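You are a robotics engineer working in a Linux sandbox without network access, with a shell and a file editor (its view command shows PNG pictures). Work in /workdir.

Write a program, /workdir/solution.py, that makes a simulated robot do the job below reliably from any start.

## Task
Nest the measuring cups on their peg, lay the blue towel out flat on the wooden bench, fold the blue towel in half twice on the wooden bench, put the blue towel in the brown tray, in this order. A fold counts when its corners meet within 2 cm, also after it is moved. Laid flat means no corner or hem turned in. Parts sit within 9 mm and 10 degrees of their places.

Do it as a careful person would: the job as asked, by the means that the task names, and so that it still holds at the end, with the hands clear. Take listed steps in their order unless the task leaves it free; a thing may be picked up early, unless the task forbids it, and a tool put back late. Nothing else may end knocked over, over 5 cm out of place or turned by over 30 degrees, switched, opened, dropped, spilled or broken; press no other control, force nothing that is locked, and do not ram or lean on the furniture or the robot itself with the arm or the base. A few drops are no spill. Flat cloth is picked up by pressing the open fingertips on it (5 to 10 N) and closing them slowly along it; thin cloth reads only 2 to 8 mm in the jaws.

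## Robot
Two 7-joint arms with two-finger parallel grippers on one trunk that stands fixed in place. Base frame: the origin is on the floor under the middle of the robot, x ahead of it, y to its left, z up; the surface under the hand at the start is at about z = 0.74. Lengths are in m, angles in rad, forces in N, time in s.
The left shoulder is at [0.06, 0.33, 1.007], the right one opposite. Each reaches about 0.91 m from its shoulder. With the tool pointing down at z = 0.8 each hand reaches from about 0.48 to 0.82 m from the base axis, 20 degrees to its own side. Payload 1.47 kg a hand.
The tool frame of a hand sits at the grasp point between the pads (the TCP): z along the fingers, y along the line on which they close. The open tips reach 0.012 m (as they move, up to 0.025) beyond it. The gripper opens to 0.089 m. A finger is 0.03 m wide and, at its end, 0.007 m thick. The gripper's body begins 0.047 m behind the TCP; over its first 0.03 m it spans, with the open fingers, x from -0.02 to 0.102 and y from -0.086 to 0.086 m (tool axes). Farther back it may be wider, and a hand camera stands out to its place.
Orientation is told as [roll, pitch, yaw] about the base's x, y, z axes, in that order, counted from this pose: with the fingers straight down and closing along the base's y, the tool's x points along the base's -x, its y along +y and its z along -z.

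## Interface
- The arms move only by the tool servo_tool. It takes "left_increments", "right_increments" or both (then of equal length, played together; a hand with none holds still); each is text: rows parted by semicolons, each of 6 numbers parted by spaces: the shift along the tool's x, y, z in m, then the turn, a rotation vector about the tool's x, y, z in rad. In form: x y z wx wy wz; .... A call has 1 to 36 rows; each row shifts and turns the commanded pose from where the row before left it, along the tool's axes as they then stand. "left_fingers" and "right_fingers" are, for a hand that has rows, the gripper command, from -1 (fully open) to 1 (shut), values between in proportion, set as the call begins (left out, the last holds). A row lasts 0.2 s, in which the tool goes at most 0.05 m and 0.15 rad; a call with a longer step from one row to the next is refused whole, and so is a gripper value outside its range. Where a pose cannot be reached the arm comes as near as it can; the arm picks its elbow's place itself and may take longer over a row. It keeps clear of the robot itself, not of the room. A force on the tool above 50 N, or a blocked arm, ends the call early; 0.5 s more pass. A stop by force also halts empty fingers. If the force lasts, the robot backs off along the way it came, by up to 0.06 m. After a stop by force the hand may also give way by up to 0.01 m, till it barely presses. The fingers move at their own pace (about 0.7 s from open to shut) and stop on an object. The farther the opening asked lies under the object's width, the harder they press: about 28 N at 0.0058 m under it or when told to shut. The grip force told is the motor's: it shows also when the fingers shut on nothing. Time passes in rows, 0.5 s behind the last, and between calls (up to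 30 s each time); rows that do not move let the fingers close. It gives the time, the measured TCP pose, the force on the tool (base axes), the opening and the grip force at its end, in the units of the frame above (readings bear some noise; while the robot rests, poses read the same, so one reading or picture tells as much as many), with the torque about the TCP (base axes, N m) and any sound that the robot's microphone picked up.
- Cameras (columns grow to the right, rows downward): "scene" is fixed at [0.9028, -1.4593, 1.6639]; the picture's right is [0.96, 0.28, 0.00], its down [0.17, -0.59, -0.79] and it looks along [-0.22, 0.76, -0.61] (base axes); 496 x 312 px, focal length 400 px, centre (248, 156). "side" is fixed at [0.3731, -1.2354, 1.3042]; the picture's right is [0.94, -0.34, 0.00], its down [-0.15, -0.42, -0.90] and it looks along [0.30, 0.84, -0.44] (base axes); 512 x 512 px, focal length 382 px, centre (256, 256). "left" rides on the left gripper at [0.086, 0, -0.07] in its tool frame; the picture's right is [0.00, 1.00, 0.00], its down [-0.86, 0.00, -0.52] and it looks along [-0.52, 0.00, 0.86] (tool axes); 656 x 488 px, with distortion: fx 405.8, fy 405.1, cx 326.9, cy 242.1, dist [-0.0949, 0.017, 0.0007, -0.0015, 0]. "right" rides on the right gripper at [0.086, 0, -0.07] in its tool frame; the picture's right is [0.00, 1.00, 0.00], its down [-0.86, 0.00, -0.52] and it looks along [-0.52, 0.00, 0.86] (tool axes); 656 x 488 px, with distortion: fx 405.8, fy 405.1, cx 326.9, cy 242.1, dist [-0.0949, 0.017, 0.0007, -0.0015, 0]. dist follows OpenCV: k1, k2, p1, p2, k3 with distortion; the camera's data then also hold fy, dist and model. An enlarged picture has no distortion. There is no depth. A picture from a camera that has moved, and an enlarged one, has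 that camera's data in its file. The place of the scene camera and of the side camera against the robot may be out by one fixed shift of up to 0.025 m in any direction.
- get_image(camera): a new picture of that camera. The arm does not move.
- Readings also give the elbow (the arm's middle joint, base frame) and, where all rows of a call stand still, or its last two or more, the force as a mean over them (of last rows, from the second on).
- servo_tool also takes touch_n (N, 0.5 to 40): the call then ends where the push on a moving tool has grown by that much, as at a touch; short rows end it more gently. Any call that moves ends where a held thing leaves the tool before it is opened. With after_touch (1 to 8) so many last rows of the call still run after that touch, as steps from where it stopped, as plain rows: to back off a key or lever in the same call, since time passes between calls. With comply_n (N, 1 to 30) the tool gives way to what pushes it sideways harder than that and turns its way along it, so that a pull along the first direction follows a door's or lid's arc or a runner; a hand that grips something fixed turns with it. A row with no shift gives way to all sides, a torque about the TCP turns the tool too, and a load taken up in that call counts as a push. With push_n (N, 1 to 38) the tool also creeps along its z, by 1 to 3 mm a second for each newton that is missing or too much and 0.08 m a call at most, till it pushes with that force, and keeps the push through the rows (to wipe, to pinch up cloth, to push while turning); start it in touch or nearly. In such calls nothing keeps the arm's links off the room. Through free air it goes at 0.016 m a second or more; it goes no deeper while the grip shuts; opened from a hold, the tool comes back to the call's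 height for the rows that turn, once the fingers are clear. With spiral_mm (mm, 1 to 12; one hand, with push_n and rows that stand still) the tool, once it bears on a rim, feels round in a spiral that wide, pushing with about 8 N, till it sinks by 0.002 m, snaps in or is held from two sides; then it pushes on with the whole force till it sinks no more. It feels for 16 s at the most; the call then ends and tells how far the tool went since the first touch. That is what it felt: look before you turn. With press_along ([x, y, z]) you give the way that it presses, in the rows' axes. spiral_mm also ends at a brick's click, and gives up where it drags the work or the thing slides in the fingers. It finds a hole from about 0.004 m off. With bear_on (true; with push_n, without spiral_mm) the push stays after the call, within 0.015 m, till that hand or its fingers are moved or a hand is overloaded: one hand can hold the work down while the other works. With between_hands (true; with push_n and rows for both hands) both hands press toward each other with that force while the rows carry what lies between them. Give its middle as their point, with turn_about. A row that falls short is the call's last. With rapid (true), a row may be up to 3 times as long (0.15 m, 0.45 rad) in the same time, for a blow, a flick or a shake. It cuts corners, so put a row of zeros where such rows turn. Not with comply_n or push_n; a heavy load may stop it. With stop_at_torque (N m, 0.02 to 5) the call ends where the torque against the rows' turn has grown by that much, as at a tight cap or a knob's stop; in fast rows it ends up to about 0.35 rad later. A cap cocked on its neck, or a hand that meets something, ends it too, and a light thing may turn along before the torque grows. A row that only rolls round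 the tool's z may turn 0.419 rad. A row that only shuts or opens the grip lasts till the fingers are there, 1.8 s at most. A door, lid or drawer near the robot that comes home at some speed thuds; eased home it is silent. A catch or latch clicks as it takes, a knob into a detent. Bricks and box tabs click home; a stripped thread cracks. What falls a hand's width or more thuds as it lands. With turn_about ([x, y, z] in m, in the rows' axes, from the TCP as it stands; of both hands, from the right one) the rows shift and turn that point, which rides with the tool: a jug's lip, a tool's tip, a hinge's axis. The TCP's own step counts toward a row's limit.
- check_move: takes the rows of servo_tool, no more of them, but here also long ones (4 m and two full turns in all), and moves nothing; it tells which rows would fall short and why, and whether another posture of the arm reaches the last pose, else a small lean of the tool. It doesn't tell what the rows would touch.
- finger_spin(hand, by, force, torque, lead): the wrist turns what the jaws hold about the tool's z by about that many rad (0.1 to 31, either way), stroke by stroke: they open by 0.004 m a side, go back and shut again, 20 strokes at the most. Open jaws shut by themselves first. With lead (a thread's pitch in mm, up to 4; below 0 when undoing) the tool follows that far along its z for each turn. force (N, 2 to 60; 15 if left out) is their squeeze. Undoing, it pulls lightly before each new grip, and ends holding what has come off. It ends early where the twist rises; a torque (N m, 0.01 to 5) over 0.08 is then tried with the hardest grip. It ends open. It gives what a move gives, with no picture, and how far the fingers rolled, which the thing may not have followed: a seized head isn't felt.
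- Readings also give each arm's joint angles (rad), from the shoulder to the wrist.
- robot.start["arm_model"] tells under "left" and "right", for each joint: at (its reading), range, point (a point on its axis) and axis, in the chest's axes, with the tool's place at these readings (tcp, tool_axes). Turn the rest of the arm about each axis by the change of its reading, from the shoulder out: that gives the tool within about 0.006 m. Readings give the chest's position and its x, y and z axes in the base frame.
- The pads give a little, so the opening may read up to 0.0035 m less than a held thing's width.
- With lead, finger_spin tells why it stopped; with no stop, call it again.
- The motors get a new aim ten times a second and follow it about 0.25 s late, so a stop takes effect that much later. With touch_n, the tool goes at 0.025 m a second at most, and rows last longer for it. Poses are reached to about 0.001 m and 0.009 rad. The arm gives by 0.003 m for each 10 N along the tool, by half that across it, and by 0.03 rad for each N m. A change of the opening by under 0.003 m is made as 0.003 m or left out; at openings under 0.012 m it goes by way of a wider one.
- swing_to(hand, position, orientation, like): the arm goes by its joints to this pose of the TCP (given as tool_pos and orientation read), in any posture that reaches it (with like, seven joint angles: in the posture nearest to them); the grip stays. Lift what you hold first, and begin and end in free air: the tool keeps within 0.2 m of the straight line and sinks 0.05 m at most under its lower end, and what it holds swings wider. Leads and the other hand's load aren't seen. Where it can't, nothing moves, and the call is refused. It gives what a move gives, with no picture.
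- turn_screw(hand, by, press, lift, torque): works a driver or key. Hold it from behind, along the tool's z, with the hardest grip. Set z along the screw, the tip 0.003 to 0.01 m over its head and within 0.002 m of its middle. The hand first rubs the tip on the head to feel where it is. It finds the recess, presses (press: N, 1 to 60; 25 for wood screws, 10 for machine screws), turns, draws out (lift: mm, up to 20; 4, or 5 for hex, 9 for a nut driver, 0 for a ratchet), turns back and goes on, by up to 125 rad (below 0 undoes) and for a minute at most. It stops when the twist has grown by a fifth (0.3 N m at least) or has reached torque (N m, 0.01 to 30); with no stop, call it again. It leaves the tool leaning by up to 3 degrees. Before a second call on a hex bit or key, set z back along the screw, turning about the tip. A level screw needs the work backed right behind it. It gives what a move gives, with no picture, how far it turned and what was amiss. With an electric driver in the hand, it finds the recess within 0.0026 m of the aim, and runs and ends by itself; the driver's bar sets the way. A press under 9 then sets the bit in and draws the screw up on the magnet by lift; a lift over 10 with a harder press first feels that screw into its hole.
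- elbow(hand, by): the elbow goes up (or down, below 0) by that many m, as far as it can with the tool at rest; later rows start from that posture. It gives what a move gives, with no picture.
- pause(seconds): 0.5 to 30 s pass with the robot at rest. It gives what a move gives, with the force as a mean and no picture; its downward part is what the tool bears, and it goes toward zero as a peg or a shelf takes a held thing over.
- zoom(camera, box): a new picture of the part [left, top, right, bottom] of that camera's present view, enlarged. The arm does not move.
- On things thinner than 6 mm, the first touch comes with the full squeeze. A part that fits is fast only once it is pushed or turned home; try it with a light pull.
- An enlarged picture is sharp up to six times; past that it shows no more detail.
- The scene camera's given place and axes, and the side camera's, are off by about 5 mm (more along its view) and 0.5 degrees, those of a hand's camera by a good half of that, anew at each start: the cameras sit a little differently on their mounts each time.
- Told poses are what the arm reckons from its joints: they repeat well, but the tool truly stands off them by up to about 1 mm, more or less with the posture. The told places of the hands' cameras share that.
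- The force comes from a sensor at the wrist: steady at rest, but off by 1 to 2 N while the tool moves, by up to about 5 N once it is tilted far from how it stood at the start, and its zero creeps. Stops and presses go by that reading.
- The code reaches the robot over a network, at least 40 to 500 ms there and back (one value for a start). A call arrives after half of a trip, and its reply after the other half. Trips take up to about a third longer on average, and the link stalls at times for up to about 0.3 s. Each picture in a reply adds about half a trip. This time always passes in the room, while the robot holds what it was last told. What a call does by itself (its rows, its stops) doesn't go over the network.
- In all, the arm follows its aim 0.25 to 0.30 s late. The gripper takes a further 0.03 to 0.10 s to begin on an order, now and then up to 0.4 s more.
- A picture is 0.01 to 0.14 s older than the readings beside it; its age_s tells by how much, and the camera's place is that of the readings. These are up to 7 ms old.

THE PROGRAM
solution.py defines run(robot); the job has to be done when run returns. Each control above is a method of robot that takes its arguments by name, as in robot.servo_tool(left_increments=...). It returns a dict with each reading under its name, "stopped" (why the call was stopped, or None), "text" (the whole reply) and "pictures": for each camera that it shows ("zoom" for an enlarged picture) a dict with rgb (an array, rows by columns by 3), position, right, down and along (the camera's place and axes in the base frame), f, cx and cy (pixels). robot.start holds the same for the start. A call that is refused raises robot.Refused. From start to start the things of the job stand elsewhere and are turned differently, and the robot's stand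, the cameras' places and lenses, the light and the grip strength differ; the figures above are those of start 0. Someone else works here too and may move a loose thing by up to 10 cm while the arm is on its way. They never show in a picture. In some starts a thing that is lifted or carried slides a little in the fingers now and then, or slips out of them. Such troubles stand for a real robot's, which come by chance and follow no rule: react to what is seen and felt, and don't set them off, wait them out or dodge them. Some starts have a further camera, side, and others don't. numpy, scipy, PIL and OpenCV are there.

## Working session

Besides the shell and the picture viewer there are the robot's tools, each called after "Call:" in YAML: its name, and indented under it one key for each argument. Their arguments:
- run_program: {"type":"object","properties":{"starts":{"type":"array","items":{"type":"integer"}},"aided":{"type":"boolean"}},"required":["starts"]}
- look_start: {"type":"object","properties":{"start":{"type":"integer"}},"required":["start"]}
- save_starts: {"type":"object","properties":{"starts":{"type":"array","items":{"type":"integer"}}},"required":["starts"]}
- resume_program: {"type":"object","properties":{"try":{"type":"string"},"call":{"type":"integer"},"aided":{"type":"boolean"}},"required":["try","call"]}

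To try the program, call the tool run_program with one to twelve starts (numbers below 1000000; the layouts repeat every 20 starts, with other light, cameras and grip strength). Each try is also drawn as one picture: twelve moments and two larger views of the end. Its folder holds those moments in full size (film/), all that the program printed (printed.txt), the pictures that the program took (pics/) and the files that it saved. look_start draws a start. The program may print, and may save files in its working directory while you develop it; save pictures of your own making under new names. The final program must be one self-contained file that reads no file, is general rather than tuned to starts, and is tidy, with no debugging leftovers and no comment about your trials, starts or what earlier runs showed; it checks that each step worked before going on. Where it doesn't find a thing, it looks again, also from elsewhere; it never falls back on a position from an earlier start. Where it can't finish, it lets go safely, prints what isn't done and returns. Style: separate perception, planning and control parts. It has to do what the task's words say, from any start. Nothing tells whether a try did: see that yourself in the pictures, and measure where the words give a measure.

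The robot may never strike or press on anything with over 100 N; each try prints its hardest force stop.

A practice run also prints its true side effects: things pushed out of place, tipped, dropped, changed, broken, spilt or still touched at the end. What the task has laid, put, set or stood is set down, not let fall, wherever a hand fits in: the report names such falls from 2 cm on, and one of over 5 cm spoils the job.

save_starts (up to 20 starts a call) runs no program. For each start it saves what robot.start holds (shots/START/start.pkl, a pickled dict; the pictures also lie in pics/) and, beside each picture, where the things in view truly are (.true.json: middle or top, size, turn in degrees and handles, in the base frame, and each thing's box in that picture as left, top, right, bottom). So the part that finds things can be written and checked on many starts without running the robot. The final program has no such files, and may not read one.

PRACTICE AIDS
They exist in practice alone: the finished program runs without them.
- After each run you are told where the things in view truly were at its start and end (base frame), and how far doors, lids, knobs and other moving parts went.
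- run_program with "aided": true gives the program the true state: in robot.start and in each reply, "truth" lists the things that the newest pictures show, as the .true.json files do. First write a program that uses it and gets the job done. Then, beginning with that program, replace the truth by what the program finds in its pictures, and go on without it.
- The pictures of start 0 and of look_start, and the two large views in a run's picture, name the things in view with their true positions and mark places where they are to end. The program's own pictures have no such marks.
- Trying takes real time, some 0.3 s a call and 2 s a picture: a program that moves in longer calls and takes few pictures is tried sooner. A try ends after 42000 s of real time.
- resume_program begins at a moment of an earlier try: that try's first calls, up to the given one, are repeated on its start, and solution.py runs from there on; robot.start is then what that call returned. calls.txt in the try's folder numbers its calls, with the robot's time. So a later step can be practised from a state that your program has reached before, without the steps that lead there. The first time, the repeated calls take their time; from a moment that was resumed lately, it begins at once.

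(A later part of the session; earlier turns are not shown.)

```bash
cd /workdir && cat src/00_head.py src/37_towel.py src/40_plan.py
```

```text
"""Nest the measuring cups, lay the towel flat, fold it twice and put it in the tray."""
from functools import cached_property, lru_cache
from itertools import combinations, product

import cv2
import numpy as np
from scipy.spatial.transform import Rotation

HANDS = ("left", "right")
SIDE = {"left": 1.0, "right": -1.0}
OTHER = {"left": "right", "right": "left"}
UP = np.array([0.0, 0.0, 1.0])
BENCH_Z = 0.74

# ----------------------------------------------------------------------------
# Geometry
# ----------------------------------------------------------------------------
FINGERS_DOWN = np.diag([-1.0, 1.0, -1.0])


def unit(v):
    v = np.asarray(v, float)
    return v / max(np.linalg.norm(v), 1e-12)


def wrap(angle):
    return (angle + np.pi) % (2 * np.pi) - np.pi


def heading(v):
    return float(np.arctan2(v[1], v[0]))


def direction(angle):
    return np.array([np.cos(angle), np.sin(angle)])


def normal(v):
    """The plane vector turned a quarter turn counterclockwise."""
    return np.array([-v[1], v[0]])


def at_height(xy, z):
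    return np.array([xy[0], xy[1], z])


def turn(vector):
    return cv2.Rodrigues(np.asarray(vector, float))[0]


def turn_vector(matrix):
    return Rotation.from_matrix(matrix).as_rotvec()


def tool_axes(yaw, lean=(0.0, 0.0)):
    """Fingers down at this yaw, then swung toward the plane vector lean by its length (rad)."""
    return turn([lean[1], -lean[0], 0.0]) @ turn([0.0, 0.0, yaw]) @ FINGERS_DOWN


class Pose:
    """A place and axes (the columns of a rotation); a * b is b, given in the frame a."""

    def __init__(self, place=(0.0, 0.0, 0.0), axes=np.eye(3)):
        self.place, self.axes = np.array(place, float), np.array(axes, float)

    def __mul__(self, other):
        return Pose(self.apply(other.place), self.axes @ other.axes)

    def apply(self, points):
        return np.asarray(points) @ self.axes.T + self.place

    def inverse(self):
        return Pose(-self.place @ self.axes, self.axes.T)

    def moved(self, shift, twist=(0.0, 0.0, 0.0)):
        """Shifted and turned along the axes of the frame it is given in."""
        return Pose(self.place + shift, turn(twist) @ self.axes)

    def offset_from(self, other):
        """The shift and twist by which the other pose is moved onto this one."""
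        return np.r_[self.place - other.place, turn_vector(self.axes @ other.axes.T)]

    def toward(self, other, share):
        return self.moved(*(share * other.offset_from(self)).reshape(2, 3))

    def angle_to(self, other):
        return float(np.linalg.norm(turn_vector(self.axes.T @ other.axes)))

    def distance_to(self, other):
        return float(np.linalg.norm(self.place - other.place))


def circle(radius, z, x=0.0, count=64):
    angles = np.arange(count) * 2 * np.pi / count
    return np.c_[x + radius * np.cos(angles), radius * np.sin(angles), np.full(count, z)]


def box(xs, ys, zs):
    return np.array([[x, y, z] for x in xs for y in ys for z in zs], float)


# ----------------------------------------------------------------------------
# The hand, in its tool frame
# ----------------------------------------------------------------------------
FULL_OPENING = 0.0888
ARM_RADIUS = 0.06
BALL = np.r_[circle(1.08, 0.0, count=8), circle(0.76, 0.76, count=8), circle(0.76, -0.76, count=8), [UP, -UP]]
HAND_BALLS = np.array([[0.086, 0, -0.07, 0.032]] + [[0, side * 0.03, z, radius] for side in (1, -1) for z, radius in
                                                    ((-0.015, 0.03), (-0.075, 0.042), (-0.125, 0.042))])
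CAMERA = Pose([0.0863, 0.0, -0.0704], turn([0, -0.5434, 0]) @ turn([0, 0, np.pi / 2]))


def tip_reach(opening):
    """How far the fingertips stand beyond the TCP; they swing on links as they close."""
    return float(np.interp(opening, [0.0, 0.02, 0.05, 0.07, FULL_OPENING], [0.0275, 0.027, 0.024, 0.0195, 0.0125]))


def finger_parts(opening):
    """The two fingers with their links, each as the corner points of a convex body."""
    tip, pad = tip_reach(opening), opening / 2
    finger = np.r_[box((-0.016, 0.016), (pad, pad + 0.009), (tip + 0.001,)),
                   box((-0.017, 0.017), (pad, pad + 0.013), (tip - 0.04,))]
    link = box((-0.019, 0.019), (pad - 0.002, pad + 0.035), (tip - 0.038, tip - 0.075))
    return [part * [1, side, 1] for part in (finger, link) for side in (1, -1)]


def hand_parts(opening):
    """The fingers, the gripper's body and the camera with its stalk."""
    return finger_parts(opening) + [box((-0.04, 0.04), (-0.066, 0.066), (-0.06, -0.15)),
                                    np.r_[box((0.066, 0.106), (-0.022, 0.022), (-0.052, -0.088)),
                                          box((0.03,), (-0.01, 0.01), (-0.115, -0.13))]]


# ----------------------------------------------------------------------------
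# Perception: the towel
# ----------------------------------------------------------------------------
TOWEL_LENGTH, TOWEL_WIDTH, CLOTH_Z = 0.45, 0.336, BENCH_Z + 0.002
BLUE, PALE, BARE = range(3)
# The stripes run along the short edges; these are the bands on both sides of each of the two hems.
HEM_BANDS = {"blue": [(-0.015, 0.0, BARE), (0.0, 0.019, BLUE), (0.019, 0.041, PALE), (0.041, 0.063, PALE)],
             "white": [(-0.015, 0.0, BARE), (0.0, 0.021, PALE), (0.021, 0.0435, BLUE), (0.0435, 0.064, PALE)]}
SURE = 0.72  # the score from which a corner counts as recognised


class Corner:
    """A corner of the towel, with the ways along its long edge and along its hem, and how well it shows.

    Its place is where the two edges would meet; gap tells how much of the tip is curled or turned in.
    """

    def __init__(self, place, inward, along, hem=None, score=0.0, gap=0.0):
        self.place, self.inward, self.along, self.hem, self.score, self.gap = place, inward, along, hem, score, gap

    def at(self, inward, along):
        return self.place + inward * self.inward + along * self.along


@lru_cache(maxsize=None)
def corner_patches(hem):
    """The patches of one colour along both edges of a corner, short of its tip, as (points, colour)."""
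    def patch(inward, along):
        return np.dstack(np.meshgrid(np.linspace(*inward, 4), np.linspace(*along, 4))).reshape(-1, 2)

    patches = [(patch((near + 0.003, far - 0.003), along), colour) for near, far, colour in HEM_BANDS[hem]
               for along in ((0.04, 0.06), (0.07, 0.095))]
    patches += [(patch((0.047, 0.06), (0.002, 0.016)), PALE), (patch((0.035, 0.06), (-0.012, -0.002)), BARE),
                (patch((-0.012, 0.025), (-0.015, -0.006)), BARE)]
    return np.array([points for points, _ in patches]), np.array([colour for _, colour in patches])


class TowelMap:
    """The towel seen from above: the colours of the bench's cells and the towel's outline among them."""

    def __init__(self, views, scene):
        self.grid, self.views = Grid(0.002, (0.16, -0.76), (1.04, 0.5)), views
        blue, pale, count = self.grid.likeness(views, CLOTH_Z, ("blue",), ("white", "grey"))
        self.seen, possible = count > 0, scene.may_be_cloth(self.grid.xy)
        blue, pale = blue * possible, pale * possible
        self.colours = np.dstack([blue, pale, np.clip(self.seen - blue - pale, 0, 1)]).astype(np.float32)
        cloth = cv2.morphologyEx((blue + pale > 0.5).astype(np.uint8), cv2.MORPH_OPEN, np.ones((3, 3), np.uint8))
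        _, labels = cv2.connectedComponents(cloth)
        stripes = np.bincount(labels.ravel(), ((blue > 0.6) & (cloth > 0)).ravel())
        self.found = stripes.max() * self.grid.step ** 2 > 0.0008
        self.mask = np.zeros_like(cloth)
        if self.found:
            contour = max(cv2.findContours((labels == stripes.argmax()).astype(np.uint8), cv2.RETR_EXTERNAL,
                                           cv2.CHAIN_APPROX_NONE)[0], key=len)
            cv2.fillPoly(self.mask, [contour], 1)
            self.outline = self.grid.points(contour[:, 0])
            self.points = self.grid.xy[self.mask > 0]
            self.middle, self.area = self.points.mean(0), len(self.points) * self.grid.step ** 2

    def colours_at(self, points):
        cells = self.grid.cells(points)
        return sample(self.colours, cells.reshape(len(cells), -1, 2)).reshape(cells.shape[:-1] + (3,))

    def gap_to(self, point):
        return float(np.linalg.norm(self.outline - point, axis=1).min())

    def covers(self, points):
        """For each point, from 0 to 1, whether it lies on the towel."""
        return sample(self.mask.astype(np.float32), self.grid.cells(points)[None])[0]

    def chord(self, start, end):
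        """The length of the cloth on the line through two points."""
        way = unit(end - start)
        return 0.001 * float(self.covers(start + np.arange(-0.04, (end - start) @ way + 0.04, 0.001)[:, None] * way).sum())

    @cached_property
    def tips(self):
        """The points at which the outline juts out, the sharpest first, each with the way into the cloth."""
        radius, tips = 0.025, []
        near = [self.points[np.linalg.norm(self.points - point, axis=1) < radius] for point in self.outline[::2]]
        shares = np.array([len(points) for points in near]) * self.grid.step ** 2 / (np.pi * radius ** 2)
        for k in np.argsort(shares):
            point = self.outline[2 * k]
            if shares[k] < 0.46 and all(np.linalg.norm(point - other) > radius for other, _ in tips):
                tips.append((point, unit(near[k].mean(0) - point)))
        return tips

    def match_corner(self, guess, hem, reach, twist):
        """The corner with this hem that shows best within reach and twist of a guess."""
        patches, colours = corner_patches(hem)
        shifts = np.dstack(np.meshgrid(*[np.linspace(-reach, reach, 7)] * 2)).reshape(-1, 2)
        frames = np.array([[guess.inward, guess.along] @ turn(-angle * UP)[:2, :2]
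                           for angle in np.linspace(-twist, twist, 11)])
        points = guess.place + shifts[:, None, None, None] + (patches @ frames[:, None])
        shown = self.colours_at(points.reshape((-1,) + points.shape[2:])).mean(2)[:, np.arange(len(colours)), colours]
        best = (shown.mean(1) + 0.3 * shown.min(1)).argmax()
        place = guess.place + shifts[best // len(frames)]
        return Corner(place, *frames[best % len(frames)], hem, float(shown[best].min()), self.gap_to(place))

    @cached_property
    def corners(self):
        """The corners that are recognised at the tips of the outline, the best first."""
        found, corners = [], []
        for point, way in self.tips:
            edges = unit(way + normal(way)), unit(way - normal(way))
            for order, hem in product((1, -1), HEM_BANDS):
                corner = Corner(point - 0.006 * way, *edges[::order])
                for reach, twist in ((0.024, 0.55), (0.008, 0.12), (0.003, 0.04)):
                    corner = self.match_corner(corner, hem, reach, twist)
                found.append(corner)
        for corner in sorted(found, key=lambda corner: 8 * corner.gap - corner.score):
            sure = corner.score > (SURE if corner.gap < 0.018 else 0.93) and corner.gap < 0.026
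            if sure and all(np.linalg.norm(corner.place - other.place) > 0.035 for other in corners):
                corners.append(corner)
        return corners

    def traces(self, point):
        """The outline from near a point on, in both senses, each with 1 if the cloth lies to its left, else -1."""
        run = np.roll(self.outline, -np.linalg.norm(self.outline - point, axis=1).argmin(), 0)
        sense = np.sign(cv2.contourArea(run.astype(np.float32), oriented=True))
        return (run, sense), (run[::-1], -sense)

    def hidden(self):
        """The points of the outline beyond which the views show nothing."""
        beside = cv2.dilate((~self.seen).astype(np.uint8), np.ones((9, 9), np.uint8))
        return self.grid.xy[(beside > 0) & (self.mask > 0)]


class Quad:
    """The four straight edges that fit the towel's outline.

    The corners are the far left, near left, near right and far right one; the sides left, near, right and far.
    """

    def __init__(self, towel):
        middle, size, angle = cv2.minAreaRect(towel.outline.astype(np.float32))
        turns = int(np.round(angle / 90))
        frame = Rectangle(middle, np.radians(angle - 90 * turns), np.roll(size, turns))
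        local, lines = frame.local(towel.outline), []
        for axis, sign in ((0, 1), (1, 1), (0, -1), (1, -1)):
            edge = (np.abs(local[:, 1 - axis]) < 0.42 * frame.size[1 - axis]) & (sign * local[:, axis] > 0)
            points = towel.outline[edge] if edge.sum() > 5 else towel.outline
            line = cv2.fitLine(points.astype(np.float32), cv2.DIST_L1, 0, 1e-4, 1e-3).ravel()
            out = normal(line[:2]) * np.sign(sign * normal(line[:2]) @ frame.axes[axis])
            lines.append(np.r_[out, out @ line[2:] + towel.grid.step / 2])
        pairs = np.stack([lines, np.roll(lines, -1, 0)], 1)
        self.corners = np.array([np.linalg.lstsq(pair[:, :2], pair[:, 2], rcond=None)[0] for pair in pairs])
        self.sides = np.linalg.norm(self.corners - np.roll(self.corners, -1, 0), axis=1)
        self.middles = (self.corners + np.roll(self.corners, -1, 0)) / 2
        self.middle = self.corners.mean(0)
        self.gaps = np.array([towel.gap_to(corner) for corner in self.corners])
        self.area = towel.area
        self.lengths = [towel.chord(*ends) for ends in np.linspace(self.corners[[0, 1]], self.corners[[3, 2]], 12)[1:-1]]
        self.widths = [towel.chord(*ends) for ends in np.linspace(self.corners[[0, 3]], self.corners[[1, 2]], 12)[1:-1]]

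    def matches(self, length, width, along, across):
        """Whether it is a full rectangle of this length (outward from the robot) and width, each within its range."""
        return all(low < min(chords) - size and max(chords) - size < high for chords, size, (low, high) in
                   ((self.lengths, length, along), (self.widths, width, across)))

    def is_flat(self):
        return self.matches(TOWEL_LENGTH, TOWEL_WIDTH, (-0.011, 0.02), (-0.011, 0.02)) and self.gaps.max() < 0.012

    def is_open(self):
        """Whether it lies open but for wrinkles and curled corners."""
        return self.matches(TOWEL_LENGTH, TOWEL_WIDTH, (-0.03, 0.02), (-0.03, 0.02)) and self.gaps.max() < 0.022

    def has_far_hem(self):
        return abs(self.sides[3] - TOWEL_WIDTH) < 0.06 and min(self.sides[[0, 2]]) > 0.27 and max(self.gaps[[0, 3]]) < 0.06

    def hems(self):
        """The pairs of corners at the ends of those sides that are as long as a hem, the neatest first."""
        pairs = []
        for k in np.flatnonzero(np.abs(self.sides - TOWEL_WIDTH) < 0.03):
            ends = [(k, k - 1, (k + 1) % 4), ((k + 1) % 4, (k + 2) % 4, k)]
            pairs.append([Corner(self.corners[at], *(unit(self.corners[other] - self.corners[at]) for other in others),
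                                 "any", 1.0, self.gaps[at]) for at, *others in ends])
        return sorted((pair for pair in pairs if max(corner.gap for corner in pair) < 0.026),
                      key=lambda pair: sum(corner.gap for corner in pair))


def hem_pairs(corners):
    """The pairs of corners that may be the two ends of one hem."""
    for first, second in combinations(corners, 2):
        apart = second.place - first.place
        facing = min(first.along @ unit(apart), -second.along @ unit(apart)) > 0.8 and np.linalg.norm(apart) > 0.24
        clear = min(first.score, second.score) > 0.92 and max(first.gap, second.gap) < 0.008
        if first.hem == second.hem and np.linalg.norm(apart) < TOWEL_WIDTH + 0.015 and (facing or clear):
            yield first, second


# ----------------------------------------------------------------------------
# Planning: reach
# ----------------------------------------------------------------------------
class Kinematics:
    """Forward and inverse kinematics of one arm, from the model that the robot tells."""

    def __init__(self, start, hand):
        model = start["arm_model"][hand]
        chest = np.array(start["chest position"])
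        self.side = SIDE[hand]
        self.zero = np.array(model["at"])
        self.limits = np.array(model["range"])
        self.points = np.array(model["point"]) + chest
        self.axes = np.array([unit(a) for a in model["axis"]])
        self.tool = Pose(np.array(model["tcp"]) + chest, np.array(model["tool_axes"]).T)
        self.shoulder = self.points[0]

    def forward(self, joints):
        """The tool's pose, and each joint's place and axis."""
        rot, shift, points, axes = np.eye(3), np.zeros(3), [], []
        for point, axis, angle in zip(self.points, self.axes, joints - self.zero):
            points.append(rot @ point + shift)
            axes.append(rot @ axis)
            step = turn(axis * angle)
            shift = shift + rot @ (point - step @ point)
            rot = rot @ step
        return Pose(shift, rot) * self.tool, np.array(points), np.array(axes)

    def balls(self, joints):
        """The middles of a chain of balls that stands for the arm, from the shoulder to the flange."""
        tool, points, _ = self.forward(joints)
        chain = [points[0], points[2], points[3], points[4], points[6] - 0.09 * tool.axes[:, 2], points[6]]
        return np.concatenate([np.linspace(a, b, int(np.linalg.norm(b - a) / 0.05) + 2)[1:]
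                               for a, b in zip(chain[:-1], chain[1:])])

    def solve(self, pose, seed):
        joints = np.array(seed, float)
        for _ in range(30):
            tool, points, joint_axes = self.forward(joints)
            error = pose.offset_from(tool) * [1, 1, 1, 0.3, 0.3, 0.3]
            if np.linalg.norm(error) < 5e-4:
                return joints
            jacobian = np.r_[np.cross(joint_axes, tool.place - points).T, 0.3 * joint_axes.T]
            step = jacobian.T @ np.linalg.solve(jacobian @ jacobian.T + 1e-4 * np.eye(6), error)
            joints = joints + step * min(1.0, 0.4 / np.abs(step).max())
            joints[:6] = np.clip(joints[:6], self.limits[:6, 0] + 0.05, self.limits[:6, 1] - 0.05)
        return None

    def azimuth(self, place):
        return heading(place[:2] - self.shoulder[:2])

    def posture(self, pose):
        """Joint angles with the elbow up and the last joint unwound, or None out of reach."""
        seed = np.array([-self.side * self.azimuth(pose.apply([0, 0, -0.25])), 0.2, 0.0, 1.8, 0.0, 1.2, 0.0])
        seed[6] = -self.side * heading(self.forward(seed)[0].axes.T @ pose.axes[:, 0])
        joints = self.solve(pose, seed)
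        if joints is not None:
            joints[6] = wrap(joints[6])
        return joints

    def strain(self, pose, wrist=True):
        """How awkward a pose is for the elbow and the wrist: under 1 is well in reach, infinite is out of it."""
        joints = self.posture(pose)
        if joints is None:
            return np.inf
        return max(wrist * abs(joints[6]) / 2.75, (1.5 - joints[3]) / 0.85, (joints[3] - 1.5) / 1.54)

    def is_twisted(self, joints):
        """Whether the arm has wound itself far from its natural posture."""
        return abs(joints[2]) > 1.2 and abs(joints[1]) > 0.25 or abs(joints[0]) > 2.2

    def route(self, joints, start, goal):
        """Poses along the straight way to a goal, turning the way that keeps the wrist off its stop."""
        def along(share):
            return Pose(start.place + share * (goal.place - start.place),
                        turn(share * swing) @ start.axes @ turn([0, 0, share * roll]))

        cross = np.cross(start.axes[:, 2], goal.axes[:, 2])
        swing = unit(cross) * np.arctan2(np.linalg.norm(cross), start.axes[:, 2] @ goal.axes[:, 2])
        roll = heading((turn(swing) @ start.axes).T @ goal.axes[:, 0])
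        wrist = joints[6]
        for natural in filter(lambda found: found is not None, (self.posture(along(share)) for share in np.linspace(0, 1, 5))):
            wrist += wrap(natural[6] - wrist)
        roll -= self.side * (wrap(wrist) - wrist)
        return [along(share) for share in np.linspace(0, 1, 7)[1:]]


def viewpoint(axes, target, distance):
    """The pose with these axes from which the hand's camera sees a target clear above the fingers."""
    return Pose(target - distance * axes @ CAMERA.axes @ unit([0, -0.17, 1]) - axes @ CAMERA.place, axes)


def plan_view(model, target, distance, around=0.0, lean=0.0):
    """A viewpoint with the camera turned so far around from the far side, leaning outward as reach demands."""
    azimuth = model.azimuth(target)
    for tried in np.arange(lean, 1.25, 0.1):
        pose = viewpoint(tool_axes(azimuth + np.pi + around, tried * direction(azimuth)), target, distance)
        if model.strain(pose) < 0.95:
            return pose
    return viewpoint(tool_axes(azimuth + np.pi, 0.4 * direction(azimuth)), target, distance)


def rest_pose(hand):
    return Pose([0.36, 0.40 * SIDE[hand], 1.08], tool_axes(np.pi))


def clearance(models, poses):
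    """The gap between the two arms with their hands at these poses."""
    def balls(hand):
        joints = models[hand].posture(poses[hand])
        arm = models[hand].balls(joints) if joints is not None else np.zeros((0, 3))
        return np.r_[np.c_[arm, np.full(len(arm), 0.05)], np.c_[poses[hand].apply(HAND_BALLS[:, :3]), HAND_BALLS[:, 3]]]

    left, right = balls("left")[:, None], balls("right")[None]
    return (np.linalg.norm((left - right)[..., :3], axis=-1) - left[..., 3] - right[..., 3]).min()


def plan_turns(models, joints, now, goals):
    """Steps that take the hands to their goals clear of each other: together, in turn, or by way of their rest."""
    def least_gap(steps):
        poses, gaps = dict(now), [0.04]
        for step in steps:
            for stage in zip(*(models[hand].route(joints[hand], poses[hand], goal) for hand, goal in step.items())):
                poses.update(zip(step, stage))
                gaps.append(clearance(models, poses))
        return min(gaps)

    in_turn = [{hand: goal} for hand, goal in goals.items()]
    best = (-np.inf, None)
    for steps in ([goals], in_turn, in_turn[::-1], [{hand: rest_pose(hand) for hand in goals}, goals]):
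        gap = least_gap(steps)
        if gap > best[0] + 0.005:
            best = gap, steps
        if gap > 0.03:
            break
    return best[1]
```

```bash
cd /workdir && cat src/44_plan_towel.py
```

```text
# ----------------------------------------------------------------------------
# Planning: the towel
# ----------------------------------------------------------------------------
STYLE = dict(side=0.02)  # DBG
PINCH = 0.046  # the jaws gather so much cloth
FLAP = 0.022  # and so much is left beyond them at an edge
HANG = 0.52  # the height from which the towel hangs clear of the bench
STAND_FRONT = 0.16  # between the robot's stand and the bench is a gap, into which cloth can hang
SHUT_TIPS = np.array([0.0, 0.0, tip_reach(0.0)])


class Scene:
    """What stands around the towel, and the free lane between the tray and the cups."""

    def __init__(self, edge, tray, board, cups):
        self.edge, self.tray, self.board, self.cups = edge, tray, board, cups
        self.parts = [part for cup in cups for part in cup.parts()]
        beside = np.concatenate([board.border()] + [(part[:, None] + circle(0.015, 0.0, count=4)).reshape(-1, 3)[::3, :2]
                                                    for part in self.parts])
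        self.obstacles = np.r_[tray.border(), beside]
        self.lane = (tray.corners()[:, 1].max() + beside[:, 1].min()) / 2
        self.bed = self.place(Rectangle((edge + 0.04 + TOWEL_LENGTH / 2, self.lane + 0.04), 0.0,
                                        (TOWEL_LENGTH + 0.04, TOWEL_WIDTH)), np.linspace(-0.1, 0.1, 9))
        self.over_gap = self.in_lane(max(-0.05, STAND_FRONT + 0.018 - edge))

    def in_lane(self, distance):
        """The point of the bed's middle line that lies so far from the bench's edge."""
        return self.bed.at([(self.edge - self.bed.middle[0]) / self.bed.axes[0, 0] + distance, 0.0])

    def may_be_cloth(self, xy):
        return (xy[..., 0] > self.edge) & (self.board.gap(xy) > 0.004)

    def floor(self, xy):
        """The height over the bench of what bears the cloth at this point."""
        return TRAY_FLOOR * (self.tray.gap(xy) < 0) + BOARD_THICK * (self.board.gap(xy) < 0)

    def room(self, points):
        """The least gap between these points and the tray's rim, the board and the cups."""
        rim = np.maximum(np.abs(self.tray.gap(points) + 0.003) - 0.006, points[:, 2] - BENCH_Z - TRAY_HEIGHT)
        board = np.maximum(self.board.gap(points), points[:, 2] - BENCH_Z - BOARD_THICK)
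        return min(gaps.min() for gaps in [rim, board] + [cup_gap(cup, points) - 0.01 for cup in self.cups])

    def place(self, wish, angles):
        """The rectangle to the left or right of the wished one, at one of these headings, that has room around it."""
        def cost(place):
            room = place.gap(self.obstacles).min()
            return (8 * max(0.035 - room, 0) + 20 * max(0.012 - room, 0)
                    + 0.2 * (abs(place.middle[1] - wish.middle[1]) + abs(place.angle - wish.angle)))

        return min((Rectangle(wish.middle + [0.0, shift], angle, wish.size)
                    for shift, angle in product(np.arange(-0.15, 0.15, 0.005), angles)), key=cost)


def overhead(model, target, distance):
    """A viewpoint over a point of the bench from which the picture runs along the lane."""
    across = np.array([0.0, -model.side])
    for lean in np.arange(0.0, 0.9, 0.1):
        axes = tool_axes(heading(-across), 0.37 * across + lean * direction(model.azimuth(target)))
        pose = viewpoint(axes, at_height(target, BENCH_Z), distance * (1 - 0.15 * lean))
        if model.strain(pose) < 0.95:
            break
    return pose


def tips_pose(xy, height, camera, lean=(0.0, 0.0), opening=0.0):
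    """The pose with the middle of the fingertips so high over a point of the bench and the camera to that side."""
    axes = tool_axes(heading(-np.asarray(camera)), lean)
    return Pose(at_height(xy, BENCH_Z + height) - tip_reach(opening) * axes[:, 2], axes)


def holding_pose(model, xy, height, camera, lean=np.zeros(2)):
    """The like pose of shut fingertips, which leans in or out from the wished lean as reach demands."""
    outward = direction(model.azimuth(xy))
    near = np.linalg.norm(xy - 0.25 * lean - model.shoulder[:2]) < 0.32 and height < 0.26
    for more in np.linspace(0.0, -0.6, 13) if near else np.linspace(0.0, 1.0, 21):
        pose = tips_pose(xy, height, camera, lean + more * outward)
        if model.strain(pose, wrist=False) < 0.96:
            break
    return pose


class ClothHold:
    """A spot at which the cloth is gathered into a ridge that runs on along, toward the other hand.

    The cloth lies inward of the ridge. At a corner, depth is the length of the corner's other edge.
    """

    def __init__(self, spot, along, inward, depth=0.0):
        self.spot, self.along, self.inward, self.depth = spot, along, inward, depth

    def pads(self):
        """Points under both fingertips."""
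        return self.spot + box((-0.008, 0.008), (-0.025, 0.025), (0,))[:, :2] @ [self.along, self.inward]


class Pinch:
    """A hand's grip on a hold, with its camera along the ridge (side 1) or against it (-1)."""

    def __init__(self, hand, hold, side, opening=PINCH, lean=np.zeros(2), height=0.0):
        self.hand, self.hold, self.side, self.opening, self.lean = hand, hold, side, opening, np.linalg.norm(lean)
        self.pose = tips_pose(hold.spot, height + 0.015 * self.lean, side * hold.along, lean, opening)

    def carried(self, model, xy, height, along, lean=np.zeros(2)):
        """The hand's pose when it holds the cloth there, with the ridge at this heading."""
        return holding_pose(model, np.asarray(xy), height, self.side * direction(along), lean)

    def face(self):
        """1 if the cloth must trail away from the robot to lie with the same face up as it was pinched, else -1."""
        return SIDE[self.hand] * np.sign(self.hold.inward @ normal(self.hold.along))


def corner_hold(place, along, inward, depth):
    return ClothHold(place + (FLAP + PINCH / 2) * inward + STYLE['side'] * along, along, inward, depth)


def edge_holds(run, sense, farthest):
    """Holds on a traced outline, each with its drawback: the longer and straighter the way to it, the better."""
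    for distance in np.arange(farthest, 0.17, -0.03):
        end = np.argmax(np.linalg.norm(run[:-8] - run[0], axis=1) > distance)
        if end:
            bend = np.abs((run[:end + 8] - run[0]) @ normal(unit(run[end] - run[0]))).max()
            along = unit(run[end - 12] - run[end + 7])
            inward = -sense * normal(along)
            yield 12 * max(bend - 0.008, 0.0) - distance, ClothHold(run[end] + (FLAP + PINCH / 2) * inward, along, inward)


def hold_pairs(towel):
    """The pairs of holds by which the towel may be spread, each with its drawback, the most promising first.

    Two corners of a hem lay it flat. A corner and a spot on one of its edges bring the other edge to light.
    """
    hems = Quad(towel).hems() if towel.area > 0.85 * TOWEL_LENGTH * TOWEL_WIDTH else []
    pairs = [(8 * sum(corner.gap for corner in pair) - 1.0,
              [corner_hold(corner.place, corner.along, corner.inward, TOWEL_LENGTH) for corner in pair])
             for pair in hems + list(hem_pairs(towel.corners))]
    for corner in towel.corners:
        for run, sense in towel.traces(corner.place):
            on_hem = (run[20] - run[0]) @ (corner.along - corner.inward) > 0
            first = (corner_hold(corner.place, corner.along, corner.inward, TOWEL_LENGTH) if on_hem else
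                     corner_hold(corner.place, corner.inward, corner.along, TOWEL_WIDTH))
            pairs += [(drawback + 0.35 * on_hem + 8 * corner.gap, [first, second])
                      for drawback, second in edge_holds(run, sense, 0.3 if on_hem else 0.27)]
    for rank, (point, _) in enumerate(towel.tips[:5]):
        for run, sense in towel.traces(point):
            along = unit(run[25] - run[0])
            first = ClothHold(point + 0.025 * along + 0.035 * sense * normal(along), along, sense * normal(along))
            pairs += [(drawback + 0.8 + 0.05 * rank, [first, second]) for drawback, second in edge_holds(run, sense, 0.3)]
    off_cloth = [sum(1 - towel.covers(hold.pads()).mean() for hold in pair) for _, pair in pairs]
    return sorted(((drawback + 1.5 * off, pair) for (drawback, pair), off in zip(pairs, off_cloth)), key=lambda entry: entry[0])


def pinches(model, hand, scene, hold):
    """The ways in which a hand can take a hold, the easiest first."""
    outward, options = hold.along * np.sign(hold.along @ direction(model.azimuth(hold.spot))), []
    for side in (1, -1):
        for lean in (0.0, 0.07, 0.15, -0.15, 0.3, -0.3):
            pinch = Pinch(hand, hold, side, PINCH, lean * outward, scene.floor(hold.spot))
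            strain = model.strain(pinch.pose)
            if strain < 0.99:
                tips = pinch.pose.apply([[0, 0.03, 0], [0, -0.03, 0]])
                points = pinch.pose.moved(0.004 * UP).apply(hand_points(PINCH))
                if scene.room(points) > 0.002 and tips[:, 0].min() > scene.edge - 0.005:
                    options.append((max(strain, 0.6) + 2 * abs(lean), pinch))
                break
    return [pinch for _, pinch in sorted(options, key=lambda option: option[0])]


def station(models, pair, xy, height, span, across, lean=np.zeros(2)):
    """Poses for two hands that hold an edge straight across a point, the left hand at that heading from it."""
    return {pinch.hand: pinch.carried(models[pinch.hand], xy + SIDE[pinch.hand] * span / 2 * direction(across), height,
                                      heading(-SIDE[pinch.hand] * direction(across)), lean) for pinch in pair}


def trails_away(pair):
    """1 if the cloth is to trail from the hands away from the robot, -1 if toward it."""
    return 1 if sum(pinch.face() * (1 + pinch.hold.depth) for pinch in pair) > 0 else -1


def is_hem(pair):
    return all(pinch.hold.depth for pinch in pair)


def plan_bed(scene, pair, span):
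    """Where the cloth is laid; if one corner is held, so that both hands reach the edge which comes to light."""
    if is_hem(pair):
        return Rectangle(scene.bed.middle, scene.bed.angle, (TOWEL_LENGTH, TOWEL_WIDTH))
    angle = float(np.clip(3 * scene.lane - 0.05, -0.45, -0.15)) * (pair[1].hold.depth > 0)
    depth = min(max([TOWEL_WIDTH] + [pinch.hold.depth for pinch in pair]), 0.38)
    return scene.place(Rectangle((0.335 + 0.45 * depth, scene.lane), angle, (depth, span + 0.1)), [angle])


def plan_hoist(models, scene, pair):
    """Poses by which two pinches are lifted and brought across the lane with no twist in the edge; None if too tight."""
    left, right = (pinch.hold.spot for pinch in pair)
    middle, span, across = (left + right) / 2, np.linalg.norm(left - right), heading(left - right)
    goal = np.array([0.55 if trails_away(pair) > 0 else 0.38, scene.bed.middle[1]])
    swing = wrap(heading(scene.bed.axes[1]) - across)
    stations, wrists = [{pinch.hand: pinch.pose for pinch in pair}], []
    for share, rise in ((0.0, 0.22), (0.3, 0.45), (0.65, 0.75), (1.0, 1.0)):
        line = direction(across + share * swing) * (span - share * max(span - 0.26, 0.0))
        stations.append({})
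        for pinch in pair:
            side, along = SIDE[pinch.hand], heading(pinch.hold.along)
            along += share * (swing + wrap(heading(side * (right - left)) - along))
            stations[-1][pinch.hand] = pinch.carried(models[pinch.hand], middle + share * (goal - middle) + side * line / 2,
                                                     rise * HANG, along)
    for poses in stations:
        if clearance(models, poses) < 0.012 or max(models[hand].strain(poses[hand]) for hand in HANDS) > 1.0:
            return None
        wrists.append([models[hand].posture(poses[hand])[6] for hand in HANDS])
    return stations[1:] if np.abs(np.diff(wrists, axis=0)).max() < np.pi else None


def plan_pair(models, scene, holds):
    """Pinches for the left and the right hand on two holds and the poses by which they lift them; or None."""
    for left, right in sorted((holds, holds[::-1]), key=lambda pair: pair[1].spot[1] - pair[0].spot[1]):
        if left.spot[1] > right.spot[1] - 0.08:
            for pair in product(pinches(models["left"], "left", scene, left), pinches(models["right"], "right", scene, right)):
                lift = plan_hoist(models, scene, pair)
                if lift:
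                    return pair, lift
    return None


def plan_spread(models, scene, towel, missed):
    """The best plan for a pair of holds, or None. Pinches that lean or lie where others have missed are less sure."""
    best, least = None, np.inf
    for drawback, holds in hold_pairs(towel)[:30]:
        drawback += 0.5 * sum(np.linalg.norm(hold.spot - spot) < 0.025 for hold in holds for spot in missed)
        plan = drawback < least and plan_pair(models, scene, holds)
        if plan:
            cost = drawback + sum(pinch.lean for pinch in plan[0]) + 0.4 * (is_hem(plan[0]) and trails_away(plan[0]) < 0)
            if cost < least:
                best, least = plan, cost
    if best: best[0][0].cost = least  # DBG
    return best


def plan_laying(models, pair, span, bed, start, end, lean=np.zeros(2)):
    """Poses by which hanging cloth is laid down in a bed; it first touches at a flat slant."""
    drop, across = bed.size[0] - FLAP - PINCH / 2, heading(bed.axes[1])
    for start in np.linspace(start, bed.middle, 12):
        stations = [station(models, pair, start + along * (end - start), height, span, across, along ** 3 * lean)
                    for along, height in ((0.0, HANG - 0.03), (0.06, drop), (0.3, 0.8 * drop), (0.7, 0.35 * drop), (1.0, 0.03))]
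        if all(models[hand].strain(poses[hand], wrist=False) < 1.0 for poses in stations[:3] for hand in HANDS):
            break
    return stations


def plan_smoothing(models, scene, towel, far):
    """For each hand, the pose in which it presses its corner of the far or the near hem, and how it draws it from there.

    The far hem is drawn till the whole towel is on the bench; the near one is only set square.
    """
    quad = Quad(towel)
    way = unit(quad.middles[3] - quad.middles[1])
    hem, outward = (quad.middles[3], way) if far else (quad.middles[1], -way)
    pull = scene.edge + 0.04 + TOWEL_LENGTH - hem[0] if far else 0.005
    moves = {}
    for hand, k in zip(HANDS, (0, 3) if far else (1, 2)):
        aside = SIDE[hand] * normal(way)
        spot = quad.corners[k] - (0.01 + max(quad.gaps[k] - 0.018, 0.0)) * (outward + 1.2 * aside)
        shift = hem + pull * outward + min(TOWEL_WIDTH, quad.sides[1 + 2 * far] + 0.04) / 2 * aside - quad.corners[k]
        end = holding_pose(models[hand], spot + shift, 0.0, -aside)
        moves[hand] = (end.moved(at_height(-shift, 0.0)), at_height(outward + 0.6 * aside, 0.0), at_height(shift, 0.0))
    return moves


def plan_trail(scene):
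    """Points and heights along which one hand draws the hanging towel out in the lane."""
    return [(np.array([x, scene.lane]), height) for x, height in ((0.3, 0.56), (0.33, 0.5), (0.48, 0.36), (0.72, 0.05))]


def plan_doubling(models, scene, pair, span, drop, end):
    """Poses by which doubled cloth is let down into the gap and drawn over the bench's edge, which wipes its ends flat."""
    way, square = scene.bed.axes[0], np.pi / 2
    return [station(models, pair, point, height, span, across, -lean * way) for point, height, across, lean in (
        (scene.over_gap, drop + 0.04, square, 0.45), (scene.over_gap, 0.05, square, 0.45),
        (scene.in_lane(0.05), 0.04, square, 0.4), (scene.in_lane(end - 0.03), 0.03, square + scene.bed.angle, 0.35),
        (scene.in_lane(end), 0.014, square + scene.bed.angle, 0.35))]


def plan_drag(spot, way, tray):
    """Points, heights and headings by which the folded towel is turned and drawn, fold first, over the rim into the tray."""
    into, pivot = -tray.axes[1], spot - 0.12 * way
    path = [(pivot + 0.12 * direction(angle), 0.035, angle)
            for angle in heading(way) + np.linspace(0.0, wrap(heading(into) - heading(way)), 7)[1:]]
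    start, end = path[-1][0], tray.middle + (TOWEL_WIDTH / 4 - 0.02) * into
    lead, t = np.linalg.norm(end - start) / 3 * into, np.linspace(0, 1, 11)[1:, None]
    points = np.hstack([(1 - t) ** 3, 3 * t * (1 - t) ** 2, 3 * t * t * (1 - t), t ** 3]) @ [start, start + 0.3 * lead, end - 1.6 * lead, end]
    path += [(point, 0.0, heading(into)) for point in points]
    past_rim = [tray.size[1] / 2 - tray.local(point)[1] for point, _, _ in path]
    heights = np.interp(past_rim, (-0.14, -0.06, 0.03, 0.12, past_rim[-1]), (0.035, 0.085, 0.085, 0.045, 0.024))
    return [(point, height, angle) for (point, _, angle), height in zip(path, heights)]
```

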